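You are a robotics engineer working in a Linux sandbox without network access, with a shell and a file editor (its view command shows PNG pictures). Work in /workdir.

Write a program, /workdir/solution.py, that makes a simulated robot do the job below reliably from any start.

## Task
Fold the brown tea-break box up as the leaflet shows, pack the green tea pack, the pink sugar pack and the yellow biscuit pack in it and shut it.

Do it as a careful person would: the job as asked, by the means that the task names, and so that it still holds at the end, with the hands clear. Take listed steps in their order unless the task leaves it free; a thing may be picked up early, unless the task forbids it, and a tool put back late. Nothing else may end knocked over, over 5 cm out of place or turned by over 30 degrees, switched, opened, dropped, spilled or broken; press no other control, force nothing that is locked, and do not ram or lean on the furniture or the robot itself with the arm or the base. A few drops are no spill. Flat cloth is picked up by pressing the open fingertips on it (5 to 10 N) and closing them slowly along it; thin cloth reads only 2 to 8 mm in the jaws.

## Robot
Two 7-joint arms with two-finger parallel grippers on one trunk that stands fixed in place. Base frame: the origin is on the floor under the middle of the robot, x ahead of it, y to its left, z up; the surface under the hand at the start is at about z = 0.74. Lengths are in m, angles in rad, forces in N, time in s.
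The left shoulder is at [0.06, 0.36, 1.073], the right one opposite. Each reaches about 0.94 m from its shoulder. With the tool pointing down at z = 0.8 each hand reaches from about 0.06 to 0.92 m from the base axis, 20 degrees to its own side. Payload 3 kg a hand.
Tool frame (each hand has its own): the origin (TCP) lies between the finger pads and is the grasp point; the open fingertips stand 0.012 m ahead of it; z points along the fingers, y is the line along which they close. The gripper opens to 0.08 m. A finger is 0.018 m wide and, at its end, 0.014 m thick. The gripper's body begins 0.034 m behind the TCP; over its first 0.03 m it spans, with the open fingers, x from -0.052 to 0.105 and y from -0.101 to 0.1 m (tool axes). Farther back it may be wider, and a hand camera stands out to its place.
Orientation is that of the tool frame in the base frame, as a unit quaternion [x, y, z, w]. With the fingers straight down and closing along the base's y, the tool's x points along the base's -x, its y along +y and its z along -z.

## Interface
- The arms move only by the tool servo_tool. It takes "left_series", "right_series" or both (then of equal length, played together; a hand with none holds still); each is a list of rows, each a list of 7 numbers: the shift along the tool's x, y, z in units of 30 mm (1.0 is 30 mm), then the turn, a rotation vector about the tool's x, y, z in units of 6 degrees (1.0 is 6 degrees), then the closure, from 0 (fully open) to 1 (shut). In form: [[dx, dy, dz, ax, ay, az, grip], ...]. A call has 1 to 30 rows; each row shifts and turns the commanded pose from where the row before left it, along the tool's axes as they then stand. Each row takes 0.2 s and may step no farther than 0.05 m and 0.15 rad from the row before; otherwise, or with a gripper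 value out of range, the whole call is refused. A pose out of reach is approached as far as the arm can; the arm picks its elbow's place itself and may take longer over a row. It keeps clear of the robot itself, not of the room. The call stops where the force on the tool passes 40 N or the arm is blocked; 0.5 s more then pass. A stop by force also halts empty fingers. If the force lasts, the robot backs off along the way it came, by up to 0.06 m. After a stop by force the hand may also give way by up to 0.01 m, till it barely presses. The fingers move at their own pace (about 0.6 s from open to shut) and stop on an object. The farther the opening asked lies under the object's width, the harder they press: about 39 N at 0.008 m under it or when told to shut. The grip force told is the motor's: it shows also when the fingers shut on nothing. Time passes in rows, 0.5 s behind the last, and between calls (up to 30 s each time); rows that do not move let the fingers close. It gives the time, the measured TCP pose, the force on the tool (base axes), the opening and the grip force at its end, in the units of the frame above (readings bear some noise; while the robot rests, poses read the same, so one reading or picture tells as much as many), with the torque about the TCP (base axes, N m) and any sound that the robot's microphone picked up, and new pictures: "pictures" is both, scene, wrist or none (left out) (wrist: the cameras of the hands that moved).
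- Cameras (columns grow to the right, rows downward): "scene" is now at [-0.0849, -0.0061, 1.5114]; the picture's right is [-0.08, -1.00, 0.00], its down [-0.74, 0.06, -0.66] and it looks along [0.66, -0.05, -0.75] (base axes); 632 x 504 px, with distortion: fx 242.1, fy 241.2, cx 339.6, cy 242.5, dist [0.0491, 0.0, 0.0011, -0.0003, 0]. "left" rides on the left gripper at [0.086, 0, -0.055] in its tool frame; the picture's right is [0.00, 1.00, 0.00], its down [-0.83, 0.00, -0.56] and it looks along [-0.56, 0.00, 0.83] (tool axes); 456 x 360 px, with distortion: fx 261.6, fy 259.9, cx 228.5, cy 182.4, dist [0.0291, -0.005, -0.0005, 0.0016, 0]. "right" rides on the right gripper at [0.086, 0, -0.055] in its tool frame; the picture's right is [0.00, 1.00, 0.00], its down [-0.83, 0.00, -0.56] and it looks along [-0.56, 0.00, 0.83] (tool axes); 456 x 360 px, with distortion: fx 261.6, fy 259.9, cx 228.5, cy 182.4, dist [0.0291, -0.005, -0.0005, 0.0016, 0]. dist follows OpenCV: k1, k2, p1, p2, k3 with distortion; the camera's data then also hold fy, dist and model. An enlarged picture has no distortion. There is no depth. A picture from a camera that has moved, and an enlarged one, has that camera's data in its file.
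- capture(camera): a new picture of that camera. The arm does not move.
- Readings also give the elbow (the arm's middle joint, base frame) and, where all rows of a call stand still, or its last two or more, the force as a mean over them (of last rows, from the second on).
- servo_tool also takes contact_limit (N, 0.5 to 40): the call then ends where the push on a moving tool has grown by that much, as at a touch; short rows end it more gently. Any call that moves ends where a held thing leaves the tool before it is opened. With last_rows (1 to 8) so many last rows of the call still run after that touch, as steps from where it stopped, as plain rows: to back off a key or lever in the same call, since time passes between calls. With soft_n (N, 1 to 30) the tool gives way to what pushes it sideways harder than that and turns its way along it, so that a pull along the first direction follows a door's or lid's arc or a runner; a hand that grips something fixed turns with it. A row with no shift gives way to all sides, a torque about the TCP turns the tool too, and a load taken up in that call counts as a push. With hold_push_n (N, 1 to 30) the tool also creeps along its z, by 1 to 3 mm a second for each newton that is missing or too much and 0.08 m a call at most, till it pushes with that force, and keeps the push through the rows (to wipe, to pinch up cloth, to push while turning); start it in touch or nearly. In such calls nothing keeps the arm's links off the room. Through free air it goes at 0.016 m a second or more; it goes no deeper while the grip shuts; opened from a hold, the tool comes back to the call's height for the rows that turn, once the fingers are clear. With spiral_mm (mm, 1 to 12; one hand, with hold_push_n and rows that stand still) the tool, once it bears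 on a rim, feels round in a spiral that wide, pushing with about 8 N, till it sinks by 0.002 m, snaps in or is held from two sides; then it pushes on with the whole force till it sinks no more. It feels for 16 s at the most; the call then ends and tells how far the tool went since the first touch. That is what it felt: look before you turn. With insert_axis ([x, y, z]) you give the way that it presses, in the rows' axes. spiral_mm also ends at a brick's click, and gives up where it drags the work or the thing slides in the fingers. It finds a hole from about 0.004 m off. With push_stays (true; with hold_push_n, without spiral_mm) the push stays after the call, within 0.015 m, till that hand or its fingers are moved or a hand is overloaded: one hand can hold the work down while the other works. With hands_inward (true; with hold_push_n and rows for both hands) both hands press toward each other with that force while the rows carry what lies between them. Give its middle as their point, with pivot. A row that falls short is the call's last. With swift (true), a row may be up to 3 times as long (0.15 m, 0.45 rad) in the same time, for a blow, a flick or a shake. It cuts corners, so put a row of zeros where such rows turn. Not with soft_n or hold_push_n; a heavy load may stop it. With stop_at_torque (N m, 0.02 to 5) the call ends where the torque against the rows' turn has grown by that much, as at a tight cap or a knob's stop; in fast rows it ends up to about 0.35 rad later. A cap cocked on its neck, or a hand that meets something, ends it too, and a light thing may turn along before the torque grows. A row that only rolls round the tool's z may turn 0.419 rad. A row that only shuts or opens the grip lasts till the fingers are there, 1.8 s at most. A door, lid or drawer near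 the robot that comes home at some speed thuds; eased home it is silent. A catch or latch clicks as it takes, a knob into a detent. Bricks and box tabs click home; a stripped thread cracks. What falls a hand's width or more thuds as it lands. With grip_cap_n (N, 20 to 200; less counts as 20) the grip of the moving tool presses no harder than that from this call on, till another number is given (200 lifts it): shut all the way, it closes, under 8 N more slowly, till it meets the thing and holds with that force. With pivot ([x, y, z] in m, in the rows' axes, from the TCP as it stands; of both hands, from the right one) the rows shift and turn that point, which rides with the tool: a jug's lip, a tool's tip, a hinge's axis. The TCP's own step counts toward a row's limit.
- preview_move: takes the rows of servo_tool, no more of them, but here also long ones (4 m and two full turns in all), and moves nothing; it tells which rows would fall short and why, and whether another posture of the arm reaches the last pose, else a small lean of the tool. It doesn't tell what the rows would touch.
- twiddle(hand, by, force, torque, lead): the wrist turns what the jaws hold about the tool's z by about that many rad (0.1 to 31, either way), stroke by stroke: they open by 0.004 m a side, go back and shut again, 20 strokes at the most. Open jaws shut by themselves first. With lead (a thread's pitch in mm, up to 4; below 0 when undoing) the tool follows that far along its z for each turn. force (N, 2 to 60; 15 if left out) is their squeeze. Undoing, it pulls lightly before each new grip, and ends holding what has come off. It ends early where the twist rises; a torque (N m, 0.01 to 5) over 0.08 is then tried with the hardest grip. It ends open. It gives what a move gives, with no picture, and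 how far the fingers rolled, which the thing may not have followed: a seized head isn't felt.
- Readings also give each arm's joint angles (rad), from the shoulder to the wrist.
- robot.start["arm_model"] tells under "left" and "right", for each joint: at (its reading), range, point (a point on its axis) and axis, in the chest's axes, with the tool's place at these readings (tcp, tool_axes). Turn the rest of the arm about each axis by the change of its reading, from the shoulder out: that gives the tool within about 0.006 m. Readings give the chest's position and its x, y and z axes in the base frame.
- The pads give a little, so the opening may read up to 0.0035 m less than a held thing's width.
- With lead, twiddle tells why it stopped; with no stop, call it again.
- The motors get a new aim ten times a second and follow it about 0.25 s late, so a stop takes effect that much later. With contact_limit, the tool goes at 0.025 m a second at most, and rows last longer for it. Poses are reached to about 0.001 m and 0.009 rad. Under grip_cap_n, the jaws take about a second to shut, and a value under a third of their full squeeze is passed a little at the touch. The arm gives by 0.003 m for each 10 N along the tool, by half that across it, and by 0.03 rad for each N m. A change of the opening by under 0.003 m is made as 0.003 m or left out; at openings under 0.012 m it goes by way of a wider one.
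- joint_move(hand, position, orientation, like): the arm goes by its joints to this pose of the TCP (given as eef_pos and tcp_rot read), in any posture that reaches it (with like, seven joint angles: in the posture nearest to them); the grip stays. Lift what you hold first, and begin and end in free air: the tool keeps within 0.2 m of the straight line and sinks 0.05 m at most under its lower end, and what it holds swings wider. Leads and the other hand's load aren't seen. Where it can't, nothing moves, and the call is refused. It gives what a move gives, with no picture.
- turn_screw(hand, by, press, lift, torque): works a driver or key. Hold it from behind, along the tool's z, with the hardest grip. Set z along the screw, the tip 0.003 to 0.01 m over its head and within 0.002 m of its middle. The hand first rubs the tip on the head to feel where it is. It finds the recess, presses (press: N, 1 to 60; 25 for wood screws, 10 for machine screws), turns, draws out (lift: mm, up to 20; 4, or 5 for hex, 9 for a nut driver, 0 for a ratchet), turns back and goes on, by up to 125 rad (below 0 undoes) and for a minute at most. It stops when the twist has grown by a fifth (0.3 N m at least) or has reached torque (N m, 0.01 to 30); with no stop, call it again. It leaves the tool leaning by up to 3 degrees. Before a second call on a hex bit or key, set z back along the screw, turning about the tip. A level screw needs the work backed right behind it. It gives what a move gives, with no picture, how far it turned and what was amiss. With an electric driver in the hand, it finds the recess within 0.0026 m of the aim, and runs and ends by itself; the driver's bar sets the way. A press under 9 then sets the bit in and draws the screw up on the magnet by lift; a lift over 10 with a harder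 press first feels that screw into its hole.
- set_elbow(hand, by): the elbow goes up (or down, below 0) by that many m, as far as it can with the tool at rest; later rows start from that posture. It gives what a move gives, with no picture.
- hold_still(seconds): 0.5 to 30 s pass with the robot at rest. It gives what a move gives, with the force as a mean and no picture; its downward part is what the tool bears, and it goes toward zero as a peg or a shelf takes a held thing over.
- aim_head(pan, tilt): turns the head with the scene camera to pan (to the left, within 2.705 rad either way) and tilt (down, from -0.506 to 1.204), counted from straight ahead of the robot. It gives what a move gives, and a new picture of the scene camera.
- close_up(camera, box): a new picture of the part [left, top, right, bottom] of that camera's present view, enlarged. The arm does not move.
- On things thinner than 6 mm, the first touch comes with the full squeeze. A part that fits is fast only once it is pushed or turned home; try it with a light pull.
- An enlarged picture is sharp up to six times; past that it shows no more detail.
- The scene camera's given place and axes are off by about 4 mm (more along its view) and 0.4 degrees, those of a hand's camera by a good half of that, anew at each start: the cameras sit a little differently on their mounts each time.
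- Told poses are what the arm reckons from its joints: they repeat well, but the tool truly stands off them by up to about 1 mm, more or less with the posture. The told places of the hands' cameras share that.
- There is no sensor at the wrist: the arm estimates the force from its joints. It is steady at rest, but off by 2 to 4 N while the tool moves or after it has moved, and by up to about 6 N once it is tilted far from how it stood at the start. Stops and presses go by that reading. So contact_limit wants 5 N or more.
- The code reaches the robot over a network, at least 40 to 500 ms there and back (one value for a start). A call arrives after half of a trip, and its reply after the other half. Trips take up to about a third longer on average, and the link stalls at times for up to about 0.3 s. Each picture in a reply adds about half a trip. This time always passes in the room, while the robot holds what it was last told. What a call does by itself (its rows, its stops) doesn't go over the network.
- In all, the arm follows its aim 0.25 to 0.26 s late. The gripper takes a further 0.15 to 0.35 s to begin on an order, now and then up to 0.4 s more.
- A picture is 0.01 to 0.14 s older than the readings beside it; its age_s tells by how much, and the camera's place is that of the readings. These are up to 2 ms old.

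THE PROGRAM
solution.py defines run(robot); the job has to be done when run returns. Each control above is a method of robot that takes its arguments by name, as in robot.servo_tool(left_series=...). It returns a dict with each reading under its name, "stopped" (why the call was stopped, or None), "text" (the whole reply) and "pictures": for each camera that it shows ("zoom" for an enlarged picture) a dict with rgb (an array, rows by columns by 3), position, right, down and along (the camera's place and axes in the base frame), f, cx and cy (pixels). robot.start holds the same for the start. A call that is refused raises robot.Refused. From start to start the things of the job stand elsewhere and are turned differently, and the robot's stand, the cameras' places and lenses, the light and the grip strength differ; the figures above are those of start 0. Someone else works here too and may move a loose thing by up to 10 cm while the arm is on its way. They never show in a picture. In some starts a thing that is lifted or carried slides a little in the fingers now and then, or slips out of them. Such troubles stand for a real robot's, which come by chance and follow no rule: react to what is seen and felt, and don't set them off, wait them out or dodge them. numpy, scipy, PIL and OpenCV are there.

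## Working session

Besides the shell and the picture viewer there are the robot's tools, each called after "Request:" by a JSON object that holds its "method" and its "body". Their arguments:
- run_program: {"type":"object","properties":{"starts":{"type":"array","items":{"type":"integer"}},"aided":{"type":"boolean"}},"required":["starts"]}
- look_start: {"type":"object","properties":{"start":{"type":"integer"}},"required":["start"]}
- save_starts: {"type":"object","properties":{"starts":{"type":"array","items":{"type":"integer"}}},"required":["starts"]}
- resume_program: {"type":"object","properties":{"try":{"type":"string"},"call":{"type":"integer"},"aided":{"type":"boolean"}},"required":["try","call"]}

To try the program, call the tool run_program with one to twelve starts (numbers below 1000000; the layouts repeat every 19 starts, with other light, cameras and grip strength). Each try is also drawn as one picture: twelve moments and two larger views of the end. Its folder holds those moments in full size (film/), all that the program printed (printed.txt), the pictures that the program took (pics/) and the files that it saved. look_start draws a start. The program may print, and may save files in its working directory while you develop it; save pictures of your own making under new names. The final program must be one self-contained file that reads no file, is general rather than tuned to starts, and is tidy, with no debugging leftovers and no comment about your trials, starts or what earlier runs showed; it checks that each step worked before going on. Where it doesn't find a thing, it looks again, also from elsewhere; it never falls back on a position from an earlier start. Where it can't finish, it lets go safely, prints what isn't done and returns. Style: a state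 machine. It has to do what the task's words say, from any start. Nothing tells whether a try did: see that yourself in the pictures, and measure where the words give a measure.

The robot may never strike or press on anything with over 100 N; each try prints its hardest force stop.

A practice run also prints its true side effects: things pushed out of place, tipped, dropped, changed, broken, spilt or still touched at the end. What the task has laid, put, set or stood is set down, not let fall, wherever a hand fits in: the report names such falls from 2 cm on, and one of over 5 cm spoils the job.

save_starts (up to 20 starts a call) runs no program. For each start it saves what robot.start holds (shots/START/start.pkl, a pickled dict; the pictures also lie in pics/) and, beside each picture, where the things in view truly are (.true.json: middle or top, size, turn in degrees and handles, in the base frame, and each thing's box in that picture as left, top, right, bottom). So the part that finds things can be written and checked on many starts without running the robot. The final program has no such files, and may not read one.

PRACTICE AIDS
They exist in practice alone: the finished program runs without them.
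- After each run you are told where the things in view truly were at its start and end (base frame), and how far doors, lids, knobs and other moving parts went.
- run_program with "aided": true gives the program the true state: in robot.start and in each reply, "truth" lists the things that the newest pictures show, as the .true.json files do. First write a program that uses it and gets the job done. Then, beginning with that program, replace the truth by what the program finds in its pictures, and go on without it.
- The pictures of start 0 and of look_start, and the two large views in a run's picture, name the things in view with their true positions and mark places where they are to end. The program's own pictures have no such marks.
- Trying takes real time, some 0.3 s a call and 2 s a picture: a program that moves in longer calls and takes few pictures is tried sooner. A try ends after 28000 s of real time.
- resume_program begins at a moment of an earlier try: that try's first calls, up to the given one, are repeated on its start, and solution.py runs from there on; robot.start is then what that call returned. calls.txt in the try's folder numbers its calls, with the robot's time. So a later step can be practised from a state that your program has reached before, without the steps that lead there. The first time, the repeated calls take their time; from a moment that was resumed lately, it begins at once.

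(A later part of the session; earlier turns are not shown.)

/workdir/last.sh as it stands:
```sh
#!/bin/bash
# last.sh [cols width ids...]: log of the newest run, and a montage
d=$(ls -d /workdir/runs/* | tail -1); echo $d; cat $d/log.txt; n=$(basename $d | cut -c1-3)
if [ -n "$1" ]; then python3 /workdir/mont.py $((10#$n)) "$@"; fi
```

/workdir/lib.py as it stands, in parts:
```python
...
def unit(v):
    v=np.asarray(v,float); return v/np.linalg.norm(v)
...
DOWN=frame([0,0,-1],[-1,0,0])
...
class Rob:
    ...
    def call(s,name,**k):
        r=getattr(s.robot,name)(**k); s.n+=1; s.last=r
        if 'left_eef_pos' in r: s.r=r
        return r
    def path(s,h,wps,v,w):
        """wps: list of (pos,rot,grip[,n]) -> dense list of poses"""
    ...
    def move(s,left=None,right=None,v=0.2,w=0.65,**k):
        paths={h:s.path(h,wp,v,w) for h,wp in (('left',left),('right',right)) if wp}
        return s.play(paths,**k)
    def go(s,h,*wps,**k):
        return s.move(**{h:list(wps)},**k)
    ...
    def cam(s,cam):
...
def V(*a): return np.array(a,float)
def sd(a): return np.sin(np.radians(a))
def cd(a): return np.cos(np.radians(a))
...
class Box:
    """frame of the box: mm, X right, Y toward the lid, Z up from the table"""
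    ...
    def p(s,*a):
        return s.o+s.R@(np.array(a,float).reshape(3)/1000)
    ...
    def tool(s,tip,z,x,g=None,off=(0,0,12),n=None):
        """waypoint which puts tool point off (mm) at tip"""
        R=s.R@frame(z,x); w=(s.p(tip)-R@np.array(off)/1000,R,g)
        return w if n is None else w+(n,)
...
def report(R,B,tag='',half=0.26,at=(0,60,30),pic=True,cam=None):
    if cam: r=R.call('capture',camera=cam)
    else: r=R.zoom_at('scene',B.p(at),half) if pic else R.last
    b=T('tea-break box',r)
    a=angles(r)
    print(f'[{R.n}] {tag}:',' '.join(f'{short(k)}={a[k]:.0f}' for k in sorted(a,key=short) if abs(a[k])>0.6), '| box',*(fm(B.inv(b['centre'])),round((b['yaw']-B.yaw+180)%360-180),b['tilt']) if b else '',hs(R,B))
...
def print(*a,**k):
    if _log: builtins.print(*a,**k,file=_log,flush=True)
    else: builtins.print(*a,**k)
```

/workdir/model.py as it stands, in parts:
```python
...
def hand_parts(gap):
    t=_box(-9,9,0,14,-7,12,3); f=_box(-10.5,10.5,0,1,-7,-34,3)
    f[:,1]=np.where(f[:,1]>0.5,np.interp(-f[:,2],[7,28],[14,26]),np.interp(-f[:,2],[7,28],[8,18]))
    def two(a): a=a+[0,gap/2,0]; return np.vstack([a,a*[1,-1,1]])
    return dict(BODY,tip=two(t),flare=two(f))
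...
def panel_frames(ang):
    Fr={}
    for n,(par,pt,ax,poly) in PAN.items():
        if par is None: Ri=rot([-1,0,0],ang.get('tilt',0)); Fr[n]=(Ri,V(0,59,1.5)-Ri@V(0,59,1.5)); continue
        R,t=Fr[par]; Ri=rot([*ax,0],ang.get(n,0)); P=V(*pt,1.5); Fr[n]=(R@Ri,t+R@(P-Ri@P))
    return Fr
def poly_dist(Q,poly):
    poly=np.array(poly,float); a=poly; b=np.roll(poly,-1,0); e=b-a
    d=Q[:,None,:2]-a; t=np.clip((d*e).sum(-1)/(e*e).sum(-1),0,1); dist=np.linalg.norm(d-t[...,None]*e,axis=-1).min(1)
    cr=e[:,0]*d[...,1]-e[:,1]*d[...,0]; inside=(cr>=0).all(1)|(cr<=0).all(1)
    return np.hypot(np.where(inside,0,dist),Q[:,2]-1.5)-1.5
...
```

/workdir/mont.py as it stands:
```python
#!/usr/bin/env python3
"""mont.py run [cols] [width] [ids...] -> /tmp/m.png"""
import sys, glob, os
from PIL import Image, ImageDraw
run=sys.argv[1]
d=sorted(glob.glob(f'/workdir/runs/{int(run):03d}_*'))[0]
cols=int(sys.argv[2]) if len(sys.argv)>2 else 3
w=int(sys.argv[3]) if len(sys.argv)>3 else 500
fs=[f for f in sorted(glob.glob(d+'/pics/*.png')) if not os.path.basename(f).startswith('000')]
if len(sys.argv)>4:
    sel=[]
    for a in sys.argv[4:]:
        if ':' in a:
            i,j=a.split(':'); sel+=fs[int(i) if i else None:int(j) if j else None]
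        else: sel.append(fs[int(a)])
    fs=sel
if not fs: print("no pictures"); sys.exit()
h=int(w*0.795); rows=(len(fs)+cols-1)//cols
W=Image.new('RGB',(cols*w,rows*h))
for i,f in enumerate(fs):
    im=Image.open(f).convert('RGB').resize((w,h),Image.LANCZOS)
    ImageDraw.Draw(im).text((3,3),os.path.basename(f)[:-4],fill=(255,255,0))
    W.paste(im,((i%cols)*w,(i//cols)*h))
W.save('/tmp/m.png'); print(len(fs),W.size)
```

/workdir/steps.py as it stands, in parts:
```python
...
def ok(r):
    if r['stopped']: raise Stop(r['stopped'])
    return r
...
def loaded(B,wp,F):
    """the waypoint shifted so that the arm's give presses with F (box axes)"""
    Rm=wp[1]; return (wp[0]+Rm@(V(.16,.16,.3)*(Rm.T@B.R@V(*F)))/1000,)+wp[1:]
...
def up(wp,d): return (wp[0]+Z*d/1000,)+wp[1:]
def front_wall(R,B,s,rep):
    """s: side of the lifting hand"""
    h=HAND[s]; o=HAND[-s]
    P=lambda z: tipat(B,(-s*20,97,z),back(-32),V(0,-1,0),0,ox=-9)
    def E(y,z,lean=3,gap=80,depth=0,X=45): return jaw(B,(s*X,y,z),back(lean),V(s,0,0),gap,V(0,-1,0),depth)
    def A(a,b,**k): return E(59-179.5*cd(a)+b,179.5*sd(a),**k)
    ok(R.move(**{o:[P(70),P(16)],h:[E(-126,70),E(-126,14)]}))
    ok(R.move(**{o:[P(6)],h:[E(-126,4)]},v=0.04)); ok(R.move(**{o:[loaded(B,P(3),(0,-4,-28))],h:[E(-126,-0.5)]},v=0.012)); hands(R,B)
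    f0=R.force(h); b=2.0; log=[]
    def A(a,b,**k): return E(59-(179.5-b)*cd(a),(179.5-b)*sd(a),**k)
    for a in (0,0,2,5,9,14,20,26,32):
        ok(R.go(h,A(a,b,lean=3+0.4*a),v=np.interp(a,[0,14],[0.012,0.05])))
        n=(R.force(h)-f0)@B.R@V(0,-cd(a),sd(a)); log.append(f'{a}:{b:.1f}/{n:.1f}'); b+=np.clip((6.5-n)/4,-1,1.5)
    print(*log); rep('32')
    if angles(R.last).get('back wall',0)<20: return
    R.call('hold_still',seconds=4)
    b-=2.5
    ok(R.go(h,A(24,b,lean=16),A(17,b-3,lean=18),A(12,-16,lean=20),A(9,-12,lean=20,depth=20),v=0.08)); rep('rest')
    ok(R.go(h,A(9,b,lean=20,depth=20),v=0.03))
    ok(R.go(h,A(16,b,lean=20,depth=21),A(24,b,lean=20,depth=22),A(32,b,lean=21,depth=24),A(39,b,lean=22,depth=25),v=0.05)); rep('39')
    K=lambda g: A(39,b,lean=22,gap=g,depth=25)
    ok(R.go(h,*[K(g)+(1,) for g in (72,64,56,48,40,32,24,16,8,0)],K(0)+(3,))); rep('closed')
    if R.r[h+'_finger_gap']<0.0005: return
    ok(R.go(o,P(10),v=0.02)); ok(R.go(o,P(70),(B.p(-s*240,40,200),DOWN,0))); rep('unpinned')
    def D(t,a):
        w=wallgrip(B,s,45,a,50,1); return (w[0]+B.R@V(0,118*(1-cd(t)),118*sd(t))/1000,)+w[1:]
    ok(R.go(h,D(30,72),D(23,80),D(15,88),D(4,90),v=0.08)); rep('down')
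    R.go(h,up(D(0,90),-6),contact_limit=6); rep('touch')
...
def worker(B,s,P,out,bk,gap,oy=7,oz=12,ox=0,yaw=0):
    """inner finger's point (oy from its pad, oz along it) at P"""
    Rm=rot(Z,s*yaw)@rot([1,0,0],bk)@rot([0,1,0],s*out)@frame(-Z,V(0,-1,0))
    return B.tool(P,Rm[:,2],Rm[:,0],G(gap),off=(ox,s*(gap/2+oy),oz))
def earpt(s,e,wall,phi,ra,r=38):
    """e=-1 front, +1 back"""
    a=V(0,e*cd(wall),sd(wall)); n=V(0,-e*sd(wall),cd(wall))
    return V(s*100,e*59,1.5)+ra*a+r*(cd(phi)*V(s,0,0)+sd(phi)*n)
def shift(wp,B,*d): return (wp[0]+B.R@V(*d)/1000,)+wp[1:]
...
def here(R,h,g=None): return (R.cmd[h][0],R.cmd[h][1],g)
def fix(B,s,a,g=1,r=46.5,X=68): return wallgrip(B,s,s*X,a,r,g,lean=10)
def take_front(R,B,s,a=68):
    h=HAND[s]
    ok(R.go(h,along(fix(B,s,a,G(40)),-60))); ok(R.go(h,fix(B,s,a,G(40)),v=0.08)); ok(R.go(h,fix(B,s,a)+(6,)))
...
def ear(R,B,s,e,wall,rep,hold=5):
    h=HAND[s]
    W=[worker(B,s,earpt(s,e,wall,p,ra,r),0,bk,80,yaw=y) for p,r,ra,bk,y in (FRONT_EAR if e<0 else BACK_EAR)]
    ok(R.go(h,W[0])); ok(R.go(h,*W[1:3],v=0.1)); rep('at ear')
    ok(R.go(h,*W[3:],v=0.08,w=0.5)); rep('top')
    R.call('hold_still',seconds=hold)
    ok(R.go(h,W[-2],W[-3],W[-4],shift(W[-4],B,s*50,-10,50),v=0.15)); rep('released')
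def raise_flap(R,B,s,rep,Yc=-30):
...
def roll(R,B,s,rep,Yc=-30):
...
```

Request:
{"method": "resume_program", "body": {"try": "035_start1", "call": 69, "aided": true}}

```text
start 1: the program ran to its end; ended at 155 s after 38 calls; force stops 0; side effects: tea mailer front is still touched; tea mailer right inner is still touched; picture: runs/038_start1/film.png
truly, at the start (base frame, m): brown tea-break box middle [0.456, 0.022, 0.741], turned -88.0 degrees; green tea pack middle [0.764, 0.262, 0.749], turned 165.0 degrees; brown tea-break box inside top [0.46, 0.022, 0.743], turned -88.0 degrees; pink sugar pack middle [0.527, -0.311, 0.748], turned -104.0 degrees; yellow biscuit pack middle [0.62, -0.225, 0.749], turned 92.0 degrees; brown tea-break box right lid wing middle [0.639, -0.088, 0.741], turned to 0.0 degrees (shut 90.0, open 0.0); brown tea-break box right inner wall middle [0.462, -0.182, 0.741], turned to 0.0 degrees (shut 90.0, open 0.0); brown tea-break box right back ear middle [0.549, -0.102, 0.741], turned to 0.0 degrees (shut 90.0, open 0.0); brown tea-break box left back ear middle [0.541, 0.15, 0.741], turned to 0.0 degrees (shut 90.0, open 0.0); brown tea-break box right wall top middle [0.461, -0.148, 0.741], turned to 0.0 degrees (shut 90.0, open 0.0); brown tea-break box left lid wing middle [0.633, 0.142, 0.741], turned to 0.0 degrees (shut 90.0, open 0.0); brown tea-break box left outer wall middle [0.452, 0.157, 0.741], turned to -0.0 degrees (shut 90.0, open 0.0); brown tea-break box left wall top middle [0.451, 0.191, 0.741], turned to 0.0 degrees (shut 90.0, open 0.0); brown tea-break box back wall middle [0.547, 0.024, 0.741], turned to -0.0 degrees (shut 90.0, open 0.0); brown tea-break box right outer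 wall middle [0.46, -0.113, 0.741], turned to -0.0 degrees (shut 90.0, open 0.0); brown tea-break box left inner wall middle [0.45, 0.226, 0.741], turned to 0.0 degrees (shut 90.0, open 0.0)
truly, at the end (base frame, m): brown tea-break box middle [0.531, 0.051, 0.741], turned -90.0 degrees; brown tea-break box inside top [0.535, 0.051, 0.743], turned -90.0 degrees; pink sugar pack middle [0.527, -0.311, 0.748], turned -104.0 degrees; yellow biscuit pack middle [0.623, -0.224, 0.749], turned 89.0 degrees; brown tea-break box right wall top middle [0.532, -0.061, 0.806], turned to 53.7 degrees (shut 90.0, open 0.0); brown tea-break box right inner wall middle [0.532, -0.028, 0.809], turned to 46.5 degrees (shut 90.0, open 0.0); brown tea-break box right front ear middle [0.499, -0.05, 0.772], turned to 88.7 degrees (shut 90.0, open 0.0); brown tea-break box right outer wall middle [0.532, -0.058, 0.773], turned to 79.5 degrees (shut 90.0, open 0.0); brown tea-break box left front ear middle [0.471, 0.177, 0.772], turned to -0.0 degrees (shut 90.0, open 0.0); brown tea-break box front wall middle [0.472, 0.051, 0.773], turned to 89.5 degrees (shut 90.0, open 0.0); brown tea-break box right back ear middle [0.576, -0.049, 0.779], turned to 88.4 degrees (shut 90.0, open 0.0); brown tea-break box left outer wall middle [0.53, 0.186, 0.742], turned to 0.1 degrees (shut 90.0, open 0.0); brown tea-break box left wall top middle [0.53, 0.221, 0.742], turned to -0.1 degrees (shut 90.0, open 0.0); brown tea-break box right lid wing middle [0.628, -0.063, 0.857], turned to 7.2 degrees (shut 90.0, open 0.0); brown tea-break box back wall middle [0.601, 0.052, 0.771], turned to 70.4 degrees (shut 90.0, open 0.0); brown tea-break box left inner wall middle [0.53, 0.255, 0.742], turned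 to 0.1 degrees (shut 90.0, open 0.0)
truly, parts that move: brown tea-break box right lid wing turns from 90 (shut) to 0 (open) degrees: 0 at the start, 0 to 7.3 on the way, 7.2 at the end; brown tea-break box right inner wall turns from 90 (shut) to 0 (open) degrees: 0 at the start, 0 to 46.5 on the way, 46.5 at the end; brown tea-break box right back ear turns from 90 (shut) to 0 (open) degrees: 0 at the start, -1.4 to 136 on the way, 88.4 at the end; brown tea-break box left back ear turns from 90 (shut) to 0 (open) degrees: 0 at the start, 0 to 0 on the way, 0 at the end; brown tea-break box right wall top turns from 90 (shut) to 0 (open) degrees: 0 at the start, 0 to 58.2 on the way, 53.7 at the end; brown tea-break box left lid wing turns from 90 (shut) to 0 (open) degrees: 0 at the start, 0 to 0 on the way, 0 at the end; brown tea-break box left outer wall turns from 90 (shut) to 0 (open) degrees: -0 at the start, -0 to 0.2 on the way, 0.1 at the end; brown tea-break box left wall top turns from 90 (shut) to 0 (open) degrees: 0 at the start, -0.1 to 0 on the way, -0.1 at the end
```

```bash
cd /workdir; ./last.sh 4 380
```

```text
/workdir/runs/038_start1
[5] at ear: B=72 F=80 L=1 rBe=-1 rFe=82 rLw=7 | box (0,0,2) 0 0 | l(-65.8,-64.3,30.2) F(2,-4,10) g2.9 | r(195.3,116.8,29.1) F(1,-0,2) g79.9 e-0.32
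[7] top: B=72 F=80 L=1 rBe=136 rFe=82 rLw=7 | box (-3,2,1) 1 0 | l(-66.8,-64.0,30.2) F(-0,-3,10) g2.9 | r(123.5,48.4,42.6) F(2,-1,1) g79.9 e-0.19
[10] released: B=71 F=79 L=1 rBe=79 rFe=82 rLw=7 | box (-2,2,1) 1 0 | l(-66.5,-64.1,30.2) F(-2,-4,11) g2.9 | r(229.3,37.5,92.1) F(1,-1,0) g79.9 e-0.25
[13]  | l(-66.4,-64.2,30.1) F(-1,-2,9) g2.9 | r(201.1,-30.0,2.9) F(-1,-1,5) g79.9 e-0.30
0:1.0/7.6 0:0.1/5.4 0:0.0/5.3 3:-0.1/3.2 7:0.5/2.7 12:1.3/4.4 18:1.5/3.3 25:2.0/1.0
[22] 25: B=71 F=79 L=1 rBe=79 rFe=82 rI=12 rLw=7 rO=12 rT=13 | box (-2,1,2) 1 0 | l(-66.6,-64.2,30.1) F(-2,-3,10) g2.9 | r(181.6,-30.1,59.4) F(3,-1,0) g79.9 e-0.32
[24] 45: B=71 F=79 L=1 rBe=79 rFe=82 rI=14 rLw=7 rO=22 rT=32 | box (-2,1,1) 1 0 | l(-66.5,-64.3,30.0) F(-2,-3,10) g2.9 | r(150.8,-29.8,93.4) F(2,-0,1) g79.9 e-0.32
[27] rest: B=71 F=79 L=1 rBe=79 rFe=82 rI=3 rLw=7 rO=8 rT=15 | box (-1,1,1) 0 0 | l(-66.4,-64.3,30.0) F(-1,-3,9) g2.9 | r(222.0,-30.2,52.2) F(-0,0,-0) g79.9 e-0.32
[30] lead: B=71 F=79 L=1 rBe=79 rFe=82 rI=12 rLw=7 rO=17 rT=30 | box (-1,1,2) 0 0 | l(-66.3,-64.3,29.9) F(-1,-2,8) g2.9 | r(240.7,-30.2,55.7) F(3,-1,1) g41.8 e-0.32
[32] up: B=71 F=79 L=1 rBe=79 rFe=82 rI=14 rLw=7 rO=53 rT=43 | box (-1,1,1) 1 0 | l(-66.3,-64.2,29.9) F(0,-1,8) g2.9 | r(160.0,-30.0,104.0) F(2,-1,2) g41.8 e-0.30
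[34] F90: B=71 F=90 L=1 rBe=79 rFe=88 rI=13 rLw=7 rO=62 rT=44 | box (-1,1,1) 0 0 | l(-66.9,-58.7,30.5) F(-1,-5,6) g2.9 | r(144.3,-30.3,106.0) F(1,-2,3) g41.8 e-0.30
[36] 135: B=70 F=90 L=1 rBe=84 rFe=89 rI=13 rLw=7 rO=76 rT=58 | box (-1,1,1) 0 0 | l(-66.6,-58.4,30.5) F(-1,-6,6) g2.9 | r(110.4,-29.5,94.5) F(2,-1,2) g41.8 e-0.28
[38] 180: B=70 F=90 L=1 rBe=88 rFe=89 rI=46 rLw=7 rO=79 rT=54 | box (-1,1,1) 0 0 | l(-66.5,-58.7,30.5) F(1,-4,6) g2.9 | r(98.0,-29.6,70.1) F(0,-2,10) g42.1 e-0.28
11 (1520, 906)
```

View /tmp/m.png

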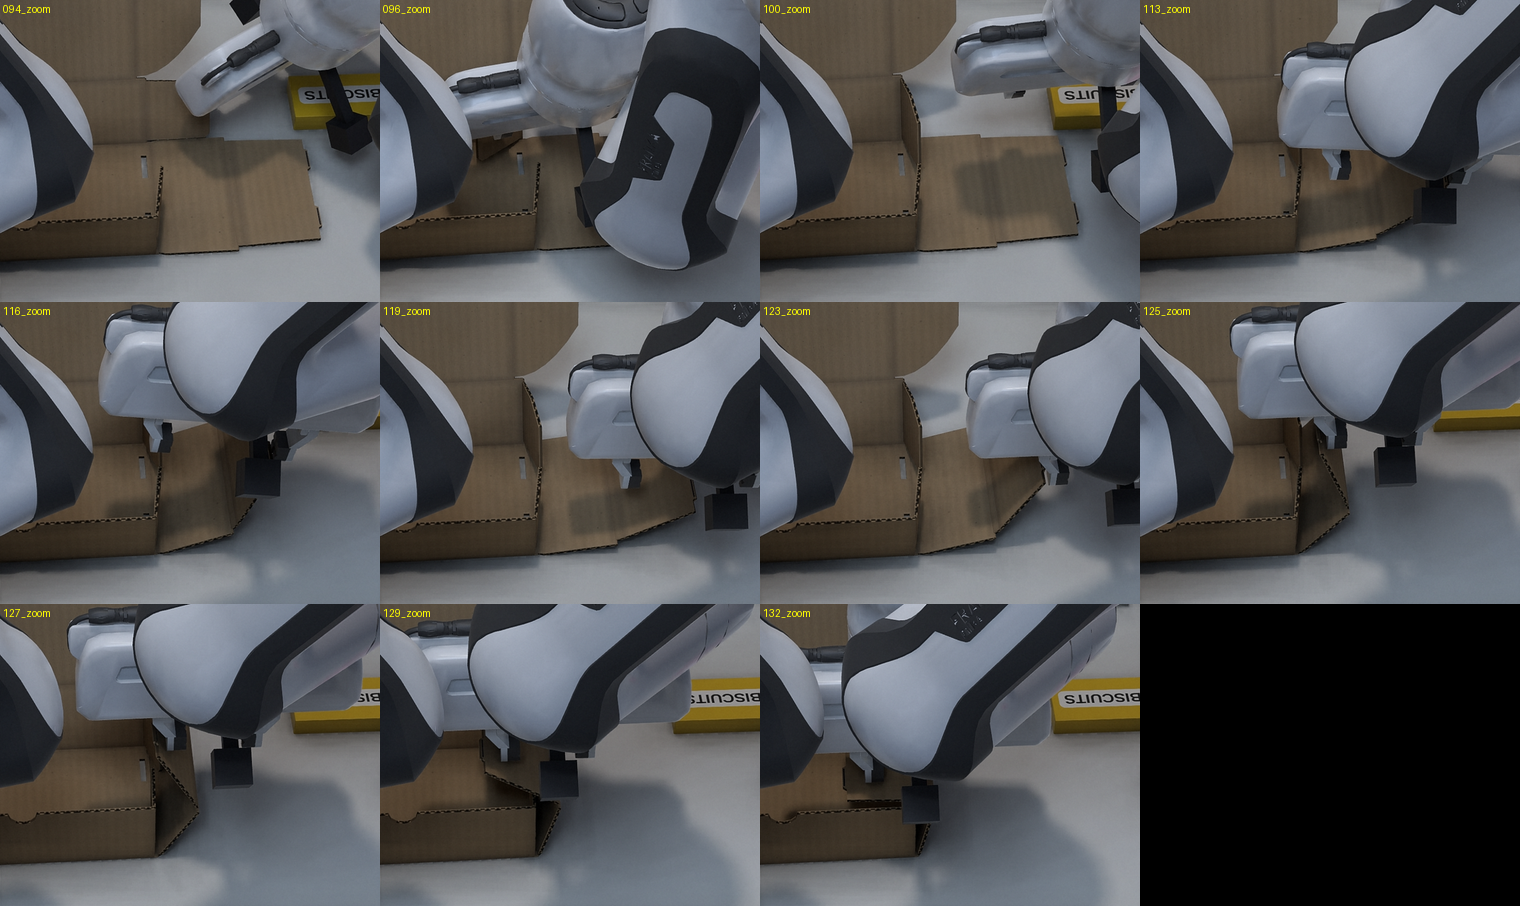

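```bash
cd /workdir; tail -3 runs/038_start1/calls.txt
cat > solution.py <<'E'
import sys; sys.path.insert(0,'/workdir')
from steps import *
def run(robot):
    R=Rob(robot); R.cam('scene')
    B=Box(.53,0.05,-90); s=1; h='right'
    R.cmd['left']=loaded(B,fix(B,-1,90),(0,0,-15))[:2]
    def rep(tag,Bx=B): report(R,Bx,tag,cam='left' if 0 else None,half=0.13,at=(90,0,60))
    def S(x,z,gap): return worker(B,s,V(s*(x-gap/2),-30,z),0,0,gap,oy=0)
    try:
        ok(R.go(h,S(97,62,42),v=0.03)); rep('62')
        ok(R.go(h,S(92,54,42),v=0.03)); rep('54')
        ok(R.go(h,S(87,44,42),v=0.03)); rep('44')
        ok(R.go(h,S(86,32,42),v=0.03)); rep('32')
        ok(R.go(h,S(90,32,34)+(2,),S(94,32,26)+(2,))); rep('26')
        ok(R.go(h,S(97,32,18)+(2,),S(100,32,10)+(2,))); rep('10')
        r=ok(R.go(h,S(100,32,0)+(5,))); rep('0'); print(r['text'][-300:])
        ok(R.go(h,S(100,32,40)+(5,))); rep('open')
    except Stop: pass
E
```

```text
105 153.5 s close_up
106 154.7 s servo_tool
107 154.8 s close_up
```

Request:
{"method": "resume_program", "body": {"try": "038_start1", "call": 107, "aided": true}}

```text
start 1: the program ran to its end; ended at 158 s after 5 calls; force stops 1, the hardest at 44 N; side effects: tea mailer front is still touched; tea mailer right side is still touched; tea mailer right inner is still touched; picture: runs/039_start1/film.png
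truly, at the start (base frame, m): brown tea-break box middle [0.456, 0.022, 0.741], turned -88.0 degrees; green tea pack middle [0.764, 0.262, 0.749], turned 165.0 degrees; brown tea-break box inside top [0.46, 0.022, 0.743], turned -88.0 degrees; pink sugar pack middle [0.527, -0.311, 0.748], turned -104.0 degrees; yellow biscuit pack middle [0.62, -0.225, 0.749], turned 92.0 degrees; brown tea-break box right lid wing middle [0.639, -0.088, 0.741], turned to 0.0 degrees (shut 90.0, open 0.0); brown tea-break box right inner wall middle [0.462, -0.182, 0.741], turned to 0.0 degrees (shut 90.0, open 0.0); brown tea-break box right back ear middle [0.549, -0.102, 0.741], turned to 0.0 degrees (shut 90.0, open 0.0); brown tea-break box left back ear middle [0.541, 0.15, 0.741], turned to 0.0 degrees (shut 90.0, open 0.0); brown tea-break box right wall top middle [0.461, -0.148, 0.741], turned to 0.0 degrees (shut 90.0, open 0.0); brown tea-break box left lid wing middle [0.633, 0.142, 0.741], turned to 0.0 degrees (shut 90.0, open 0.0); brown tea-break box left outer wall middle [0.452, 0.157, 0.741], turned to -0.0 degrees (shut 90.0, open 0.0); brown tea-break box left wall top middle [0.451, 0.191, 0.741], turned to 0.0 degrees (shut 90.0, open 0.0); brown tea-break box back wall middle [0.547, 0.024, 0.741], turned to -0.0 degrees (shut 90.0, open 0.0); brown tea-break box right outer wall middle [0.46, -0.113, 0.741], turned to -0.0 degrees (shut 90.0, open 0.0); brown tea-break box left inner wall middle [0.45, 0.226, 0.741], turned to 0.0 degrees (shut 90.0, open 0.0)
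truly, at the end (base frame, m): brown tea-break box middle [0.531, 0.051, 0.742], turned -90.0 degrees; brown tea-break box inside top [0.535, 0.051, 0.743], turned -90.0 degrees; pink sugar pack middle [0.527, -0.311, 0.748], turned -104.0 degrees; yellow biscuit pack middle [0.623, -0.224, 0.749], turned 89.0 degrees; brown tea-break box right wall top middle [0.532, -0.053, 0.807], turned to 47.1 degrees (shut 90.0, open 0.0); brown tea-break box right inner wall middle [0.532, -0.021, 0.8], turned to 63.8 degrees (shut 90.0, open 0.0); brown tea-break box right front ear middle [0.499, -0.049, 0.772], turned to 89.3 degrees (shut 90.0, open 0.0); brown tea-break box right outer wall middle [0.532, -0.054, 0.773], turned to 86.6 degrees (shut 90.0, open 0.0); brown tea-break box left front ear middle [0.472, 0.177, 0.772], turned to -0.0 degrees (shut 90.0, open 0.0); brown tea-break box front wall middle [0.472, 0.051, 0.773], turned to 89.5 degrees (shut 90.0, open 0.0); brown tea-break box right back ear middle [0.575, -0.049, 0.778], turned to 88.3 degrees (shut 90.0, open 0.0); brown tea-break box left outer wall middle [0.531, 0.186, 0.742], turned to 0.1 degrees (shut 90.0, open 0.0); brown tea-break box left wall top middle [0.531, 0.221, 0.742], turned to -0.1 degrees (shut 90.0, open 0.0); brown tea-break box right lid wing middle [0.625, -0.064, 0.858], turned to 7.2 degrees (shut 90.0, open 0.0); brown tea-break box back wall middle [0.6, 0.052, 0.772], turned to 71.8 degrees (shut 90.0, open 0.0); brown tea-break box left inner wall middle [0.531, 0.255, 0.742], turned to 0.1 degrees (shut 90.0, open 0.0)
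truly, parts that move: brown tea-break box right lid wing turns from 90 (shut) to 0 (open) degrees: 0 at the start, 0 to 7.3 on the way, 7.2 at the end; brown tea-break box right inner wall turns from 90 (shut) to 0 (open) degrees: 0 at the start, 0 to 85.5 on the way, 63.8 at the end; brown tea-break box right back ear turns from 90 (shut) to 0 (open) degrees: 0 at the start, -1.4 to 136 on the way, 88.3 at the end; brown tea-break box left back ear turns from 90 (shut) to 0 (open) degrees: 0 at the start, 0 to 0 on the way, 0 at the end; brown tea-break box right wall top turns from 90 (shut) to 0 (open) degrees: 0 at the start, 0 to 58.2 on the way, 47.1 at the end; brown tea-break box left lid wing turns from 90 (shut) to 0 (open) degrees: 0 at the start, 0 to 0 on the way, 0 at the end; brown tea-break box left outer wall turns from 90 (shut) to 0 (open) degrees: -0 at the start, -0 to 0.2 on the way, 0.1 at the end; brown tea-break box left wall top turns from 90 (shut) to 0 (open) degrees: 0 at the start, -0.1 to 0 on the way, -0.1 at the end
```

```bash
cd /workdir; ./last.sh 4 380 1:
```

```text
/workdir/runs/039_start1
[2] 62: B=71 F=90 L=1 rBe=93 rFe=89 rI=70 rLw=7 rO=83 rT=36 | box (-1,1,1) 0 0 | l(-66.4,-58.9,30.4) F(0,-3,4) g2.9 | r(95.7,-29.4,66.0) F(-2,-1,15) g42.5 e-0.27
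[4] 54: B=72 F=89 L=1 rBe=105 rFe=90 rI=86 rLw=7 rO=90 rT=22 | box (-1,1,1) 0 0 | l(-66.4,-59.0,30.4) F(1,-3,4) g2.9 | r(89.4,-29.4,61.9) F(-2,-5,23) g42.5 e-0.27
  STOPPED: stopped in row 2 (right hand): the force on the tool passed its limit at 44 N (the readings are from after the stop); the commanded pose is now the me
2 (1520, 302)
```

```bash
cd /workdir
cat > solution.py <<'E'
import sys; sys.path.insert(0,'/workdir')
from steps import *
def run(robot):
    R=Rob(robot); R.cam('scene')
    B=Box(.485,0,-90); s=1; h='right'
    def rep(tag,Bx=B): report(R,Bx,tag,half=0.2,at=(0,0,60))
    n=unit([s*0.34,0.94,0]); t=V(n[1],-n[0],0)*s
    def E(a,b,dz=0):
        r=np.interp(a,[50,90,143,156],[158.5,145,145,140]); z=-sd(22)*t-cd(22)*Z
        return B.tool(V(s*120,59+r*cd(a)+1.5*sd(a),1.0+r*sd(a)+dz)-b*n,z,t,1,off=(9,s*14,12))
    try:
        for a in (149,154,159):
            ok(R.go(h,E(a,3),v=0.06)); rep(a)
        R.call('hold_still',seconds=15); rep('held')
        ok(R.go(h,*[E(a,3) for a in range(150,80,-10)],E(70,0),v=0.1)); rep('released')
        R.call('hold_still',seconds=20); rep('later')
    except Stop: pass
E
```

```text
(no output)
```

Request:
{"method": "resume_program", "body": {"try": "034_start1", "call": 46, "aided": true}}

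```text
start 1: the program ran to its end; ended at 113 s after 12 calls; force stops 0; side effects: tea mailer left inner is still touched; picture: runs/040_start1/film.png
truly, at the start (base frame, m): brown tea-break box middle [0.456, 0.022, 0.741], turned -88.0 degrees; green tea pack middle [0.764, 0.262, 0.749], turned 165.0 degrees; brown tea-break box inside top [0.46, 0.022, 0.743], turned -88.0 degrees; pink sugar pack middle [0.527, -0.311, 0.748], turned -104.0 degrees; yellow biscuit pack middle [0.62, -0.225, 0.749], turned 92.0 degrees; brown tea-break box right lid wing middle [0.639, -0.088, 0.741], turned to 0.0 degrees (shut 90.0, open 0.0); brown tea-break box right inner wall middle [0.462, -0.182, 0.741], turned to 0.0 degrees (shut 90.0, open 0.0); brown tea-break box right back ear middle [0.549, -0.102, 0.741], turned to 0.0 degrees (shut 90.0, open 0.0); brown tea-break box left back ear middle [0.541, 0.15, 0.741], turned to 0.0 degrees (shut 90.0, open 0.0); brown tea-break box right wall top middle [0.461, -0.148, 0.741], turned to 0.0 degrees (shut 90.0, open 0.0); brown tea-break box left lid wing middle [0.633, 0.142, 0.741], turned to 0.0 degrees (shut 90.0, open 0.0); brown tea-break box left outer wall middle [0.452, 0.157, 0.741], turned to -0.0 degrees (shut 90.0, open 0.0); brown tea-break box left wall top middle [0.451, 0.191, 0.741], turned to 0.0 degrees (shut 90.0, open 0.0); brown tea-break box back wall middle [0.547, 0.024, 0.741], turned to -0.0 degrees (shut 90.0, open 0.0); brown tea-break box right outer wall middle [0.46, -0.113, 0.741], turned to -0.0 degrees (shut 90.0, open 0.0); brown tea-break box left inner wall middle [0.45, 0.226, 0.741], turned to 0.0 degrees (shut 90.0, open 0.0)
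truly, at the end (base frame, m): brown tea-break box middle [0.482, -0.003, 0.742], turned -92.0 degrees; green tea pack middle [0.764, 0.262, 0.749], turned 165.0 degrees; brown tea-break box inside top [0.486, -0.003, 0.743], turned -92.0 degrees; pink sugar pack middle [0.527, -0.311, 0.748], turned -104.0 degrees; yellow biscuit pack middle [0.62, -0.225, 0.749], turned 92.0 degrees; brown tea-break box left inner wall middle [0.489, 0.201, 0.741], turned to 0.2 degrees (shut 90.0, open 0.0); brown tea-break box left wall top middle [0.488, 0.167, 0.741], turned to -0.2 degrees (shut 90.0, open 0.0); brown tea-break box right lid wing middle [0.539, -0.12, 0.862], turned to 8.2 degrees (shut 90.0, open 0.0); brown tea-break box left outer wall middle [0.487, 0.132, 0.742], turned to -0.0 degrees (shut 90.0, open 0.0); brown tea-break box left back ear middle [0.55, 0.121, 0.771], turned to -1.1 degrees (shut 90.0, open 0.0); brown tea-break box left front ear middle [0.413, 0.126, 0.768], turned to -0.0 degrees (shut 90.0, open 0.0); brown tea-break box lid middle [0.547, -0.005, 0.861], turned to 11.3 degrees (shut 90.0, open 0.0); brown tea-break box right back ear middle [0.542, -0.131, 0.771], turned to -1.1 degrees (shut 90.0, open 0.0); brown tea-break box tuck flap middle [0.541, -0.005, 0.946], turned to 1.1 degrees (shut 90.0, open 0.0); brown tea-break box left lid wing middle [0.55, 0.111, 0.862], turned to 0.2 degrees (shut 90.0, open 0.0); brown tea-break box back wall middle [0.546, -0.005, 0.773], turned to 82.0 degrees (shut 90.0, open 0.0)
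truly, parts that move: brown tea-break box right lid wing turns from 90 (shut) to 0 (open) degrees: 0 at the start, 0 to 20.5 on the way, 8.2 at the end; brown tea-break box right inner wall turns from 90 (shut) to 0 (open) degrees: 0 at the start, 0 to 0 on the way, -0 at the end; brown tea-break box right back ear turns from 90 (shut) to 0 (open) degrees: 0 at the start, -9 to 0 on the way, -1.1 at the end; brown tea-break box left back ear turns from 90 (shut) to 0 (open) degrees: 0 at the start, -10.6 to 0.1 on the way, -1.1 at the end; brown tea-break box right wall top turns from 90 (shut) to 0 (open) degrees: 0 at the start, 0 to 0 on the way, 0 at the end; brown tea-break box left lid wing turns from 90 (shut) to 0 (open) degrees: 0 at the start, 0 to 0.2 on the way, 0.2 at the end; brown tea-break box left outer wall turns from 90 (shut) to 0 (open) degrees: -0 at the start, -0.6 to 0.5 on the way, -0 at the end; brown tea-break box left wall top turns from 90 (shut) to 0 (open) degrees: 0 at the start, -0.3 to 0.1 on the way, -0.2 at the end
```

```bash
cd /workdir; ./last.sh 3 420 0:
```

```text
/workdir/runs/040_start1
[2] 149: B=137 F=67 L=14 lBe=-3 rBe=-3 rLw=17 | box (2,-3,2) -2 0 | l(-213.2,1.7,5.2) F(-3,-5,19) g79.9 | r(116.3,-49.3,77.8) F(1,-1,4) e-0.32
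[4] 154: B=139 F=67 L=18 lBe=-6 rBe=-6 rLw=20 | box (2,-3,2) -2 0 | l(-213.2,1.7,5.2) F(-3,-5,18) g79.9 | r(116.4,-53.9,66.4) F(1,0,4) e-0.33
[6] 159: B=141 F=61 L=24 lBe=-9 rFe=-2 rLw=20 | box (2,-4,2) -2 0 | l(-213.1,1.8,5.2) F(-4,-5,18) g79.9 | r(116.4,-57.5,55.0) F(-1,2,4) e-0.34
[8] held: B=141 F=61 L=24 lBe=-11 rFe=-2 rLw=20 | box (2,-4,2) -2 0 | l(-213.1,1.8,5.2) F(-3,-4,17) g79.9 | r(116.6,-57.8,54.7) F(-0,2,4) e-0.34
[10] released: B=82 F=61 L=11 Tuck=1 lBe=-1 rBe=-1 rLw=8 | box (2,-3,2) -2 0 | l(-213.1,2.0,5.2) F(-3,-4,18) g79.9 | r(116.5,127.8,146.4) F(2,-2,1) e-0.33
[12] later: B=82 F=61 L=11 Tuck=1 lBe=-1 rBe=-1 rLw=8 | box (3,-3,2) -2 0 | l(-213.0,2.1,5.3) F(-3,-4,17) g79.9 | r(116.8,128.3,145.8) F(1,-2,1) e-0.33
7 (1260, 999)
```

```bash
cd /workdir
python3 - <<'E'
s=open('t.py').read()
s='''from model import *; from steps import *
B=Box(.53,0,-90); s=1
HP=hand_parts(80)
def cloud(wp,d=V(0,0,0)): return {k:((wp[0]+P@wp[1].T/1000)-B.o)@B.R*1000+d for k,P in HP.items()}
def dist(C,ang,n,keys=None):
    R,t=panel_frames(ang)[n]; return min((poly_dist((Q-t)@R,PAN[n][3]).min(),k) for k,Q in C.items() if not keys or k in keys)
def sim(path,Bw,d):
    e=-1; out=[]; W=[]
    for i,(a,b) in enumerate(zip(path,path[1:])):
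        worst=(99,)
        for t in np.linspace(0,1,4)[1:]:
            wp=(a[0]+(b[0]-a[0])*t,a[1]@Rot.from_rotvec(Rot.from_matrix(a[1].T@b[1]).as_rotvec()*t).as_matrix())
            C=cloud(wp,d); ang=dict(F=80,B=Bw,L=11,rFe=82,rLw=8)
            for de in (0,*[x*sg for x in range(2,60,2) for sg in (1,-1)]):
                if dist(C,dict(ang,rBe=e+de),'rBe',('tip','flare','body'))[0]>0.3: e+=de; break
            for n in ('L','rLw','F','rFe'): worst=min(worst,(*dist(C,ang,n),n))
            worst=min(worst,(C['cam'][:,2].min()-18,'cam','pack'))
        out.append(f'{e}:{worst[0]:.0f}'+(f'({worst[1]}-{worst[2]})' if worst[0]<6 else ''))
    return out
def mk(tab):
    return [worker(B,s,earpt(s,1,80,p,ra,r),0,bk,80,yaw=y) for p,r,ra,bk,y in tab]
'''
open('earsim.py','w').write(s)
E
cat > t.py <<'E'
from earsim import *
for tab in ([(-15,80,60,30,35),(-19,76,36,30,35),(-21,60,36,30,35),(-5,53,35,30,22),(15,48,34,28,8),(40,42,34,26,5),(70,38,34,26,5),(100,38,34,26,8),(128,38,34,26,10)],
 [(-15,80,60,36,38),(-19,76,38,36,38),(-20,61,38,36,38),(-3,55,38,36,24),(17,50,37,36,8),(42,44,36,36,0),(70,41,36,36,0),(100,40,36,36,4),(126,40,36,36,8)]):
  for Bw in (77,82): print(Bw,*sim(mk(tab),Bw,V(0,0,0)))
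E
python3 t.py
```

```text
77 -1:10 -1:9 19:10 45:17 63:9 85:8 117:10 145:-1(cw-rLw)
82 -1:3(body-rLw) -1:2(body-rLw) 17:3(body-rLw) 41:10 63:6 85:-1(cw-rLw) 121:1(cw-rLw) 149:-1(cw-rLw)
77 -1:6(cam-pack) -1:6(cam-pack) 17:7 41:10 65:12 85:13 115:13 141:14
82 -1:6(cam-pack) -1:6(cam-pack) 13:7 39:10 65:12 85:13 119:13 145:6(cw-rLw)
```

```bash
cd /workdir; tail -1 runs/040_start1/calls.txt; python3 - <<'E'
import re
s=open('steps.py').read()
s=re.sub(r'BACK_EAR=.*','BACK_EAR=[(-15,80,60,36,38),(-19,76,38,36,38),(-20,61,38,36,38),(-3,55,38,36,24),(17,50,37,36,8),(42,44,36,36,0),(70,41,36,36,0),(100,40,36,36,4),(126,40,36,36,8)]',s)
s+='''    def S(x,z,gap): return worker(B,s,V(s*(x-gap/2),Yc,z),0,0,gap,oy=0)
    ok(R.go(h,S(97,62,42),S(92,54,42),v=0.03)); rep('54')
    ok(R.go(h,S(87,44,42),v=0.03)); rep('44')
    ok(R.go(h,S(86,32,42),v=0.03)); rep('32')
    ok(R.go(h,S(90,32,34)+(2,),S(94,32,26)+(2,))); rep('26')
    ok(R.go(h,S(97,32,18)+(2,),S(100,32,10)+(2,))); rep('10')
    r=ok(R.go(h,S(100,32,0)+(5,))); rep('0'); print(r['text'][-200:])
    ok(R.go(h,S(100,32,40)+(5,))); rep('open')
'''
open('steps.py','w').write(s)
E
cat > solution.py <<'E'
import sys; sys.path.insert(0,'/workdir')
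from steps import *
def run(robot):
    R=Rob(robot); R.cam('scene')
    B=Box(.482,-.003,-92); B2=Box(.53,0.05,-90)
    def rep(tag,Bx=B2): report(R,Bx,tag,half=0.15,at=(110,0,60))
    def no(tag): pass
    try:
        ok(R.move(left=[up(here(R,'left'),8)],v=0.03))
        ok(R.move(left=[up(here(R,'left'),110)],right=[shift(here(R,'right'),B,90,10,0),(B.p(240,0,190),DOWN,0)]))
        take_front(R,B,-1,63)
        ok(R.go('left',up(fix(B,-1,80),1),up(fix(B2,-1,80),1),v=0.06,w=0.3)); ok(R.go('left',loaded(B2,fix(B2,-1,80),(0,0,-22)),v=0.012)); rep('dragged')
        ear(R,B2,1,-1,80,no)
        ear(R,B2,1,1,80,rep)
        raise_flap(R,B2,1,no)
        roll(R,B2,1,rep)
    except Stop: pass
E
```

```text
58 112.8 s close_up
```

Request:
{"method": "resume_program", "body": {"try": "040_start1", "call": 56, "aided": true}}

```text
start 1: the program ran to its end; ended at 177 s after 60 calls; force stops 0; side effects: tea mailer front is still touched; picture: runs/041_start1/film.png
truly, at the start (base frame, m): brown tea-break box middle [0.456, 0.022, 0.741], turned -88.0 degrees; green tea pack middle [0.764, 0.262, 0.749], turned 165.0 degrees; brown tea-break box inside top [0.46, 0.022, 0.743], turned -88.0 degrees; pink sugar pack middle [0.527, -0.311, 0.748], turned -104.0 degrees; yellow biscuit pack middle [0.62, -0.225, 0.749], turned 92.0 degrees; brown tea-break box right lid wing middle [0.639, -0.088, 0.741], turned to 0.0 degrees (shut 90.0, open 0.0); brown tea-break box right inner wall middle [0.462, -0.182, 0.741], turned to 0.0 degrees (shut 90.0, open 0.0); brown tea-break box right back ear middle [0.549, -0.102, 0.741], turned to 0.0 degrees (shut 90.0, open 0.0); brown tea-break box left back ear middle [0.541, 0.15, 0.741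], turned to 0.0 degrees (shut 90.0, open 0.0); brown tea-break box right wall top middle [0.461, -0.148, 0.741], turned to 0.0 degrees (shut 90.0, open 0.0); brown tea-break box left lid wing middle [0.633, 0.142, 0.741], turned to 0.0 degrees (shut 90.0, open 0.0); brown tea-break box left outer wall middle [0.452, 0.157, 0.741], turned to -0.0 degrees (shut 90.0, open 0.0); brown tea-break box left wall top middle [0.451, 0.191, 0.741], turned to 0.0 degrees (shut 90.0, open 0.0); brown tea-break box back wall middle [0.547, 0.024, 0.741], turned to -0.0 degrees (shut 90.0, open 0.0); brown tea-break box right outer wall middle [0.46, -0.113, 0.741], turned to -0.0 degrees (shut 90.0, open 0.0); brown tea-break box left inner wall middle [0.45, 0.226, 0.741], turned to 0.0 degrees (shut 90.0, open 0.0)
truly, at the end (base frame, m): brown tea-break box middle [0.532, 0.05, 0.742], turned -89.0 degrees; brown tea-break box inside top [0.536, 0.05, 0.743], turned -89.0 degrees; pink sugar pack middle [0.527, -0.311, 0.748], turned -104.0 degrees; yellow biscuit pack middle [0.622, -0.225, 0.749], turned 90.0 degrees; brown tea-break box right front ear middle [0.499, -0.054, 0.772], turned to 82.6 degrees (shut 90.0, open 0.0); brown tea-break box left front ear middle [0.471, 0.176, 0.772], turned to -0.0 degrees (shut 90.0, open 0.0); brown tea-break box right outer wall middle [0.533, -0.085, 0.742], turned to 0.4 degrees (shut 90.0, open 0.0); brown tea-break box front wall middle [0.472, 0.05, 0.773], turned to 89.5 degrees (shut 90.0, open 0.0); brown tea-break box right back ear middle [0.574, -0.056, 0.777], turned to 75.6 degrees (shut 90.0, open 0.0); brown tea-break box right wall top middle [0.533, -0.12, 0.742], turned to -0.4 degrees (shut 90.0, open 0.0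); brown tea-break box left outer wall middle [0.53, 0.185, 0.742], turned to 0.1 degrees (shut 90.0, open 0.0); brown tea-break box right inner wall middle [0.533, -0.154, 0.742], turned to -0.4 degrees (shut 90.0, open 0.0); brown tea-break box left wall top middle [0.53, 0.22, 0.742], turned to -0.2 degrees (shut 90.0, open 0.0); brown tea-break box left back ear middle [0.597, 0.177, 0.771], turned to -1.1 degrees (shut 90.0, open 0.0); brown tea-break box back wall middle [0.598, 0.051, 0.772], turned to 76.0 degrees (shut 90.0, open 0.0); brown tea-break box left inner wall middle [0.53, 0.254, 0.742], turned to 0.1 degrees (shut 90.0, open 0.0)
truly, parts that move: brown tea-break box right lid wing turns from 90 (shut) to 0 (open) degrees: 0 at the start, 0 to 20.5 on the way, 8.1 at the end; brown tea-break box right inner wall turns from 90 (shut) to 0 (open) degrees: 0 at the start, -0.5 to 10.2 on the way, -0.4 at the end; brown tea-break box right back ear turns from 90 (shut) to 0 (open) degrees: 0 at the start, -10.6 to 131.5 on the way, 75.6 at the end; brown tea-break box left back ear turns from 90 (shut) to 0 (open) degrees: 0 at the start, -10.6 to 0 on the way, -1.1 at the end; brown tea-break box right wall top turns from 90 (shut) to 0 (open) degrees: 0 at the start, -0.4 to 10.7 on the way, -0.4 at the end; brown tea-break box left lid wing turns from 90 (shut) to 0 (open) degrees: 0 at the start, 0 to 0.2 on the way, 0.2 at the end; brown tea-break box left outer wall turns from 90 (shut) to 0 (open) degrees: -0 at the start, -0.6 to 0.1 on the way, 0.1 at the end; brown tea-break box left wall top turns from 90 (shut) to 0 (open) degrees: 0 at the start, -0.2 to 0.1 on the way, -0.2 at the end
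```

```bash
cd /workdir; ./last.sh 4 380 -8:
```

```text
/workdir/runs/041_start1
[8] dragged: B=80 F=79 L=11 lBe=-1 rFe=-2 | box (0,1,2) 0 0 | l(-64.4,-64.2,30.4) F(-2,-6,17) g2.9 | r(293.3,-56.1,177.2) F(-1,-0,0) g79.9 e-0.34
[16] at ear: B=80 F=79 lBe=-1 rBe=-1 rLw=8 | box (-1,3,2) 1 0 | l(-64.3,-63.5,29.9) F(-0,-4,15) g2.9 | r(195.5,116.2,34.4) F(0,0,0) g79.9 e-0.30
[18] top: B=78 F=79 lBe=-1 rBe=131 rFe=83 rLw=8 | box (-2,4,2) 2 0 | l(-64.6,-63.2,29.7) F(-2,-4,15) g2.9 | r(123.5,40.5,42.2) F(1,-1,3) g79.9 e-0.14
[21] released: B=76 F=79 lBe=-1 rBe=76 rFe=82 rLw=8 | box (-1,3,2) 2 0 | l(-64.3,-63.2,29.5) F(-2,-3,13) g2.9 | r(229.5,27.8,91.6) F(1,-1,1) g79.9 e-0.20
[24]  | l(-64.2,-63.4,29.4) F(-2,-4,14) g2.9 | r(201.7,-28.5,2.9) F(1,-2,6) g79.9 e-0.26
0:1.0/5.2 0:0.9/5.1 0:0.9/4.9 3:0.9/4.4 7:1.1/4.6 12:1.2/4.5 18:1.4/1.5 25:2.6/-2.8
[38] lead: B=76 F=79 lBe=-1 rBe=76 rFe=83 | box (0,2,2) 1 0 | l(-64.1,-63.6,29.0) F(-0,-5,13) g2.9 | r(241.1,-29.3,55.3) F(2,-0,-0) g42.1 e-0.28
[40] up: B=76 F=79 lBe=-1 rBe=76 rFe=83 rLw=8 | box (0,2,2) 1 0 | l(-64.0,-63.7,28.9) F(-0,-3,10) g2.9 | r(160.6,-28.8,103.2) F(1,-1,1) g42.1 e-0.27
[42] F90: B=76 F=90 lBe=-1 rBe=76 rFe=82 rLw=8 | box (0,1,1) 1 0 | l(-64.7,-58.7,29.6) F(-1,-3,6) g2.9 | r(146.2,-28.8,105.7) F(-0,-0,1) g42.1 e-0.27
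[44] 135: B=76 F=90 lBe=-1 rBe=76 rFe=82 rLw=8 | box (0,1,2) 1 0 | l(-64.5,-58.5,29.5) F(1,-4,8) g2.9 | r(111.4,-28.6,93.9) F(-1,-1,1) g42.1 e-0.25
[46] 180: B=76 F=90 lBe=-1 rBe=76 rFe=82 rLw=8 | box (0,1,2) 1 0 | l(-64.5,-58.4,29.5) F(0,-4,8) g2.9 | r(100.5,-28.6,67.6) F(-1,-0,1) g42.1 e-0.23
[48] 54: B=76 F=90 rBe=76 rFe=82 rLw=8 | box (0,1,1) 1 0 | l(-64.5,-58.4,29.5) F(1,-2,5) g2.9 | r(92.6,-28.7,53.5) F(1,-1,1) g42.1 e-0.22
[50] 44: B=76 F=90 rBe=76 rFe=82 rLw=8 | box (0,1,1) 1 0 | l(-64.5,-58.4,29.5) F(1,-3,6) g2.9 | r(88.2,-28.7,43.8) F(0,-0,2) g42.1 e-0.22
[52] 32: B=76 F=90 rBe=76 rFe=82 rLw=8 | box (0,1,2) 1 0 | l(-64.5,-58.3,29.4) F(1,-4,8) g2.9 | r(87.1,-28.4,31.1) F(-0,-1,2) g42.1 e-0.21
[54] 26: B=76 F=90 rBe=76 rFe=83 rLw=8 | box (0,1,2) 1 0 | l(-64.6,-58.3,29.4) F(1,-3,7) g2.9 | r(95.3,-28.7,31.2) F(-0,-1,2) g25.9 e-0.22
[56] 10: B=76 F=90 lBe=-1 rBe=76 rFe=83 rLw=8 | box (0,1,2) 1 0 | l(-64.6,-58.3,29.4) F(1,-4,9) g2.9 | r(101.0,-28.5,31.2) F(-1,-2,0) g10.1 e-0.22
[58] 0: B=76 F=90 lBe=-1 rBe=76 rFe=89 rLw=8 | box (0,2,1) 1 0 | l(-64.4,-58.3,29.4) F(1,-3,8) g2.9 | r(100.6,-28.6,31.3) F(-3,-2,0) g2.9 e-0.22
ts allow a turn about the tool's z of: [1.396, -4.887]
chest position: [-0.0002, -0.0001, 1.0731]
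chest axes: [[1.0, 0.0, 0.0001], [0.0, 1.0, 0.0], [-0.0001, 0.0, 1.0]]
head pan, tilt: [-0.056, 0.846]
[60] open: B=76 F=90 lBe=-1 rBe=76 rFe=83 rLw=8 | box (0,2,2) 1 0 | l(-64.4,-58.3,29.4) F(1,-3,8) g2.9 | r(100.6,-28.6,31.4) F(-1,-1,0) g39.6 e-0.22
8 (1520, 604)
```

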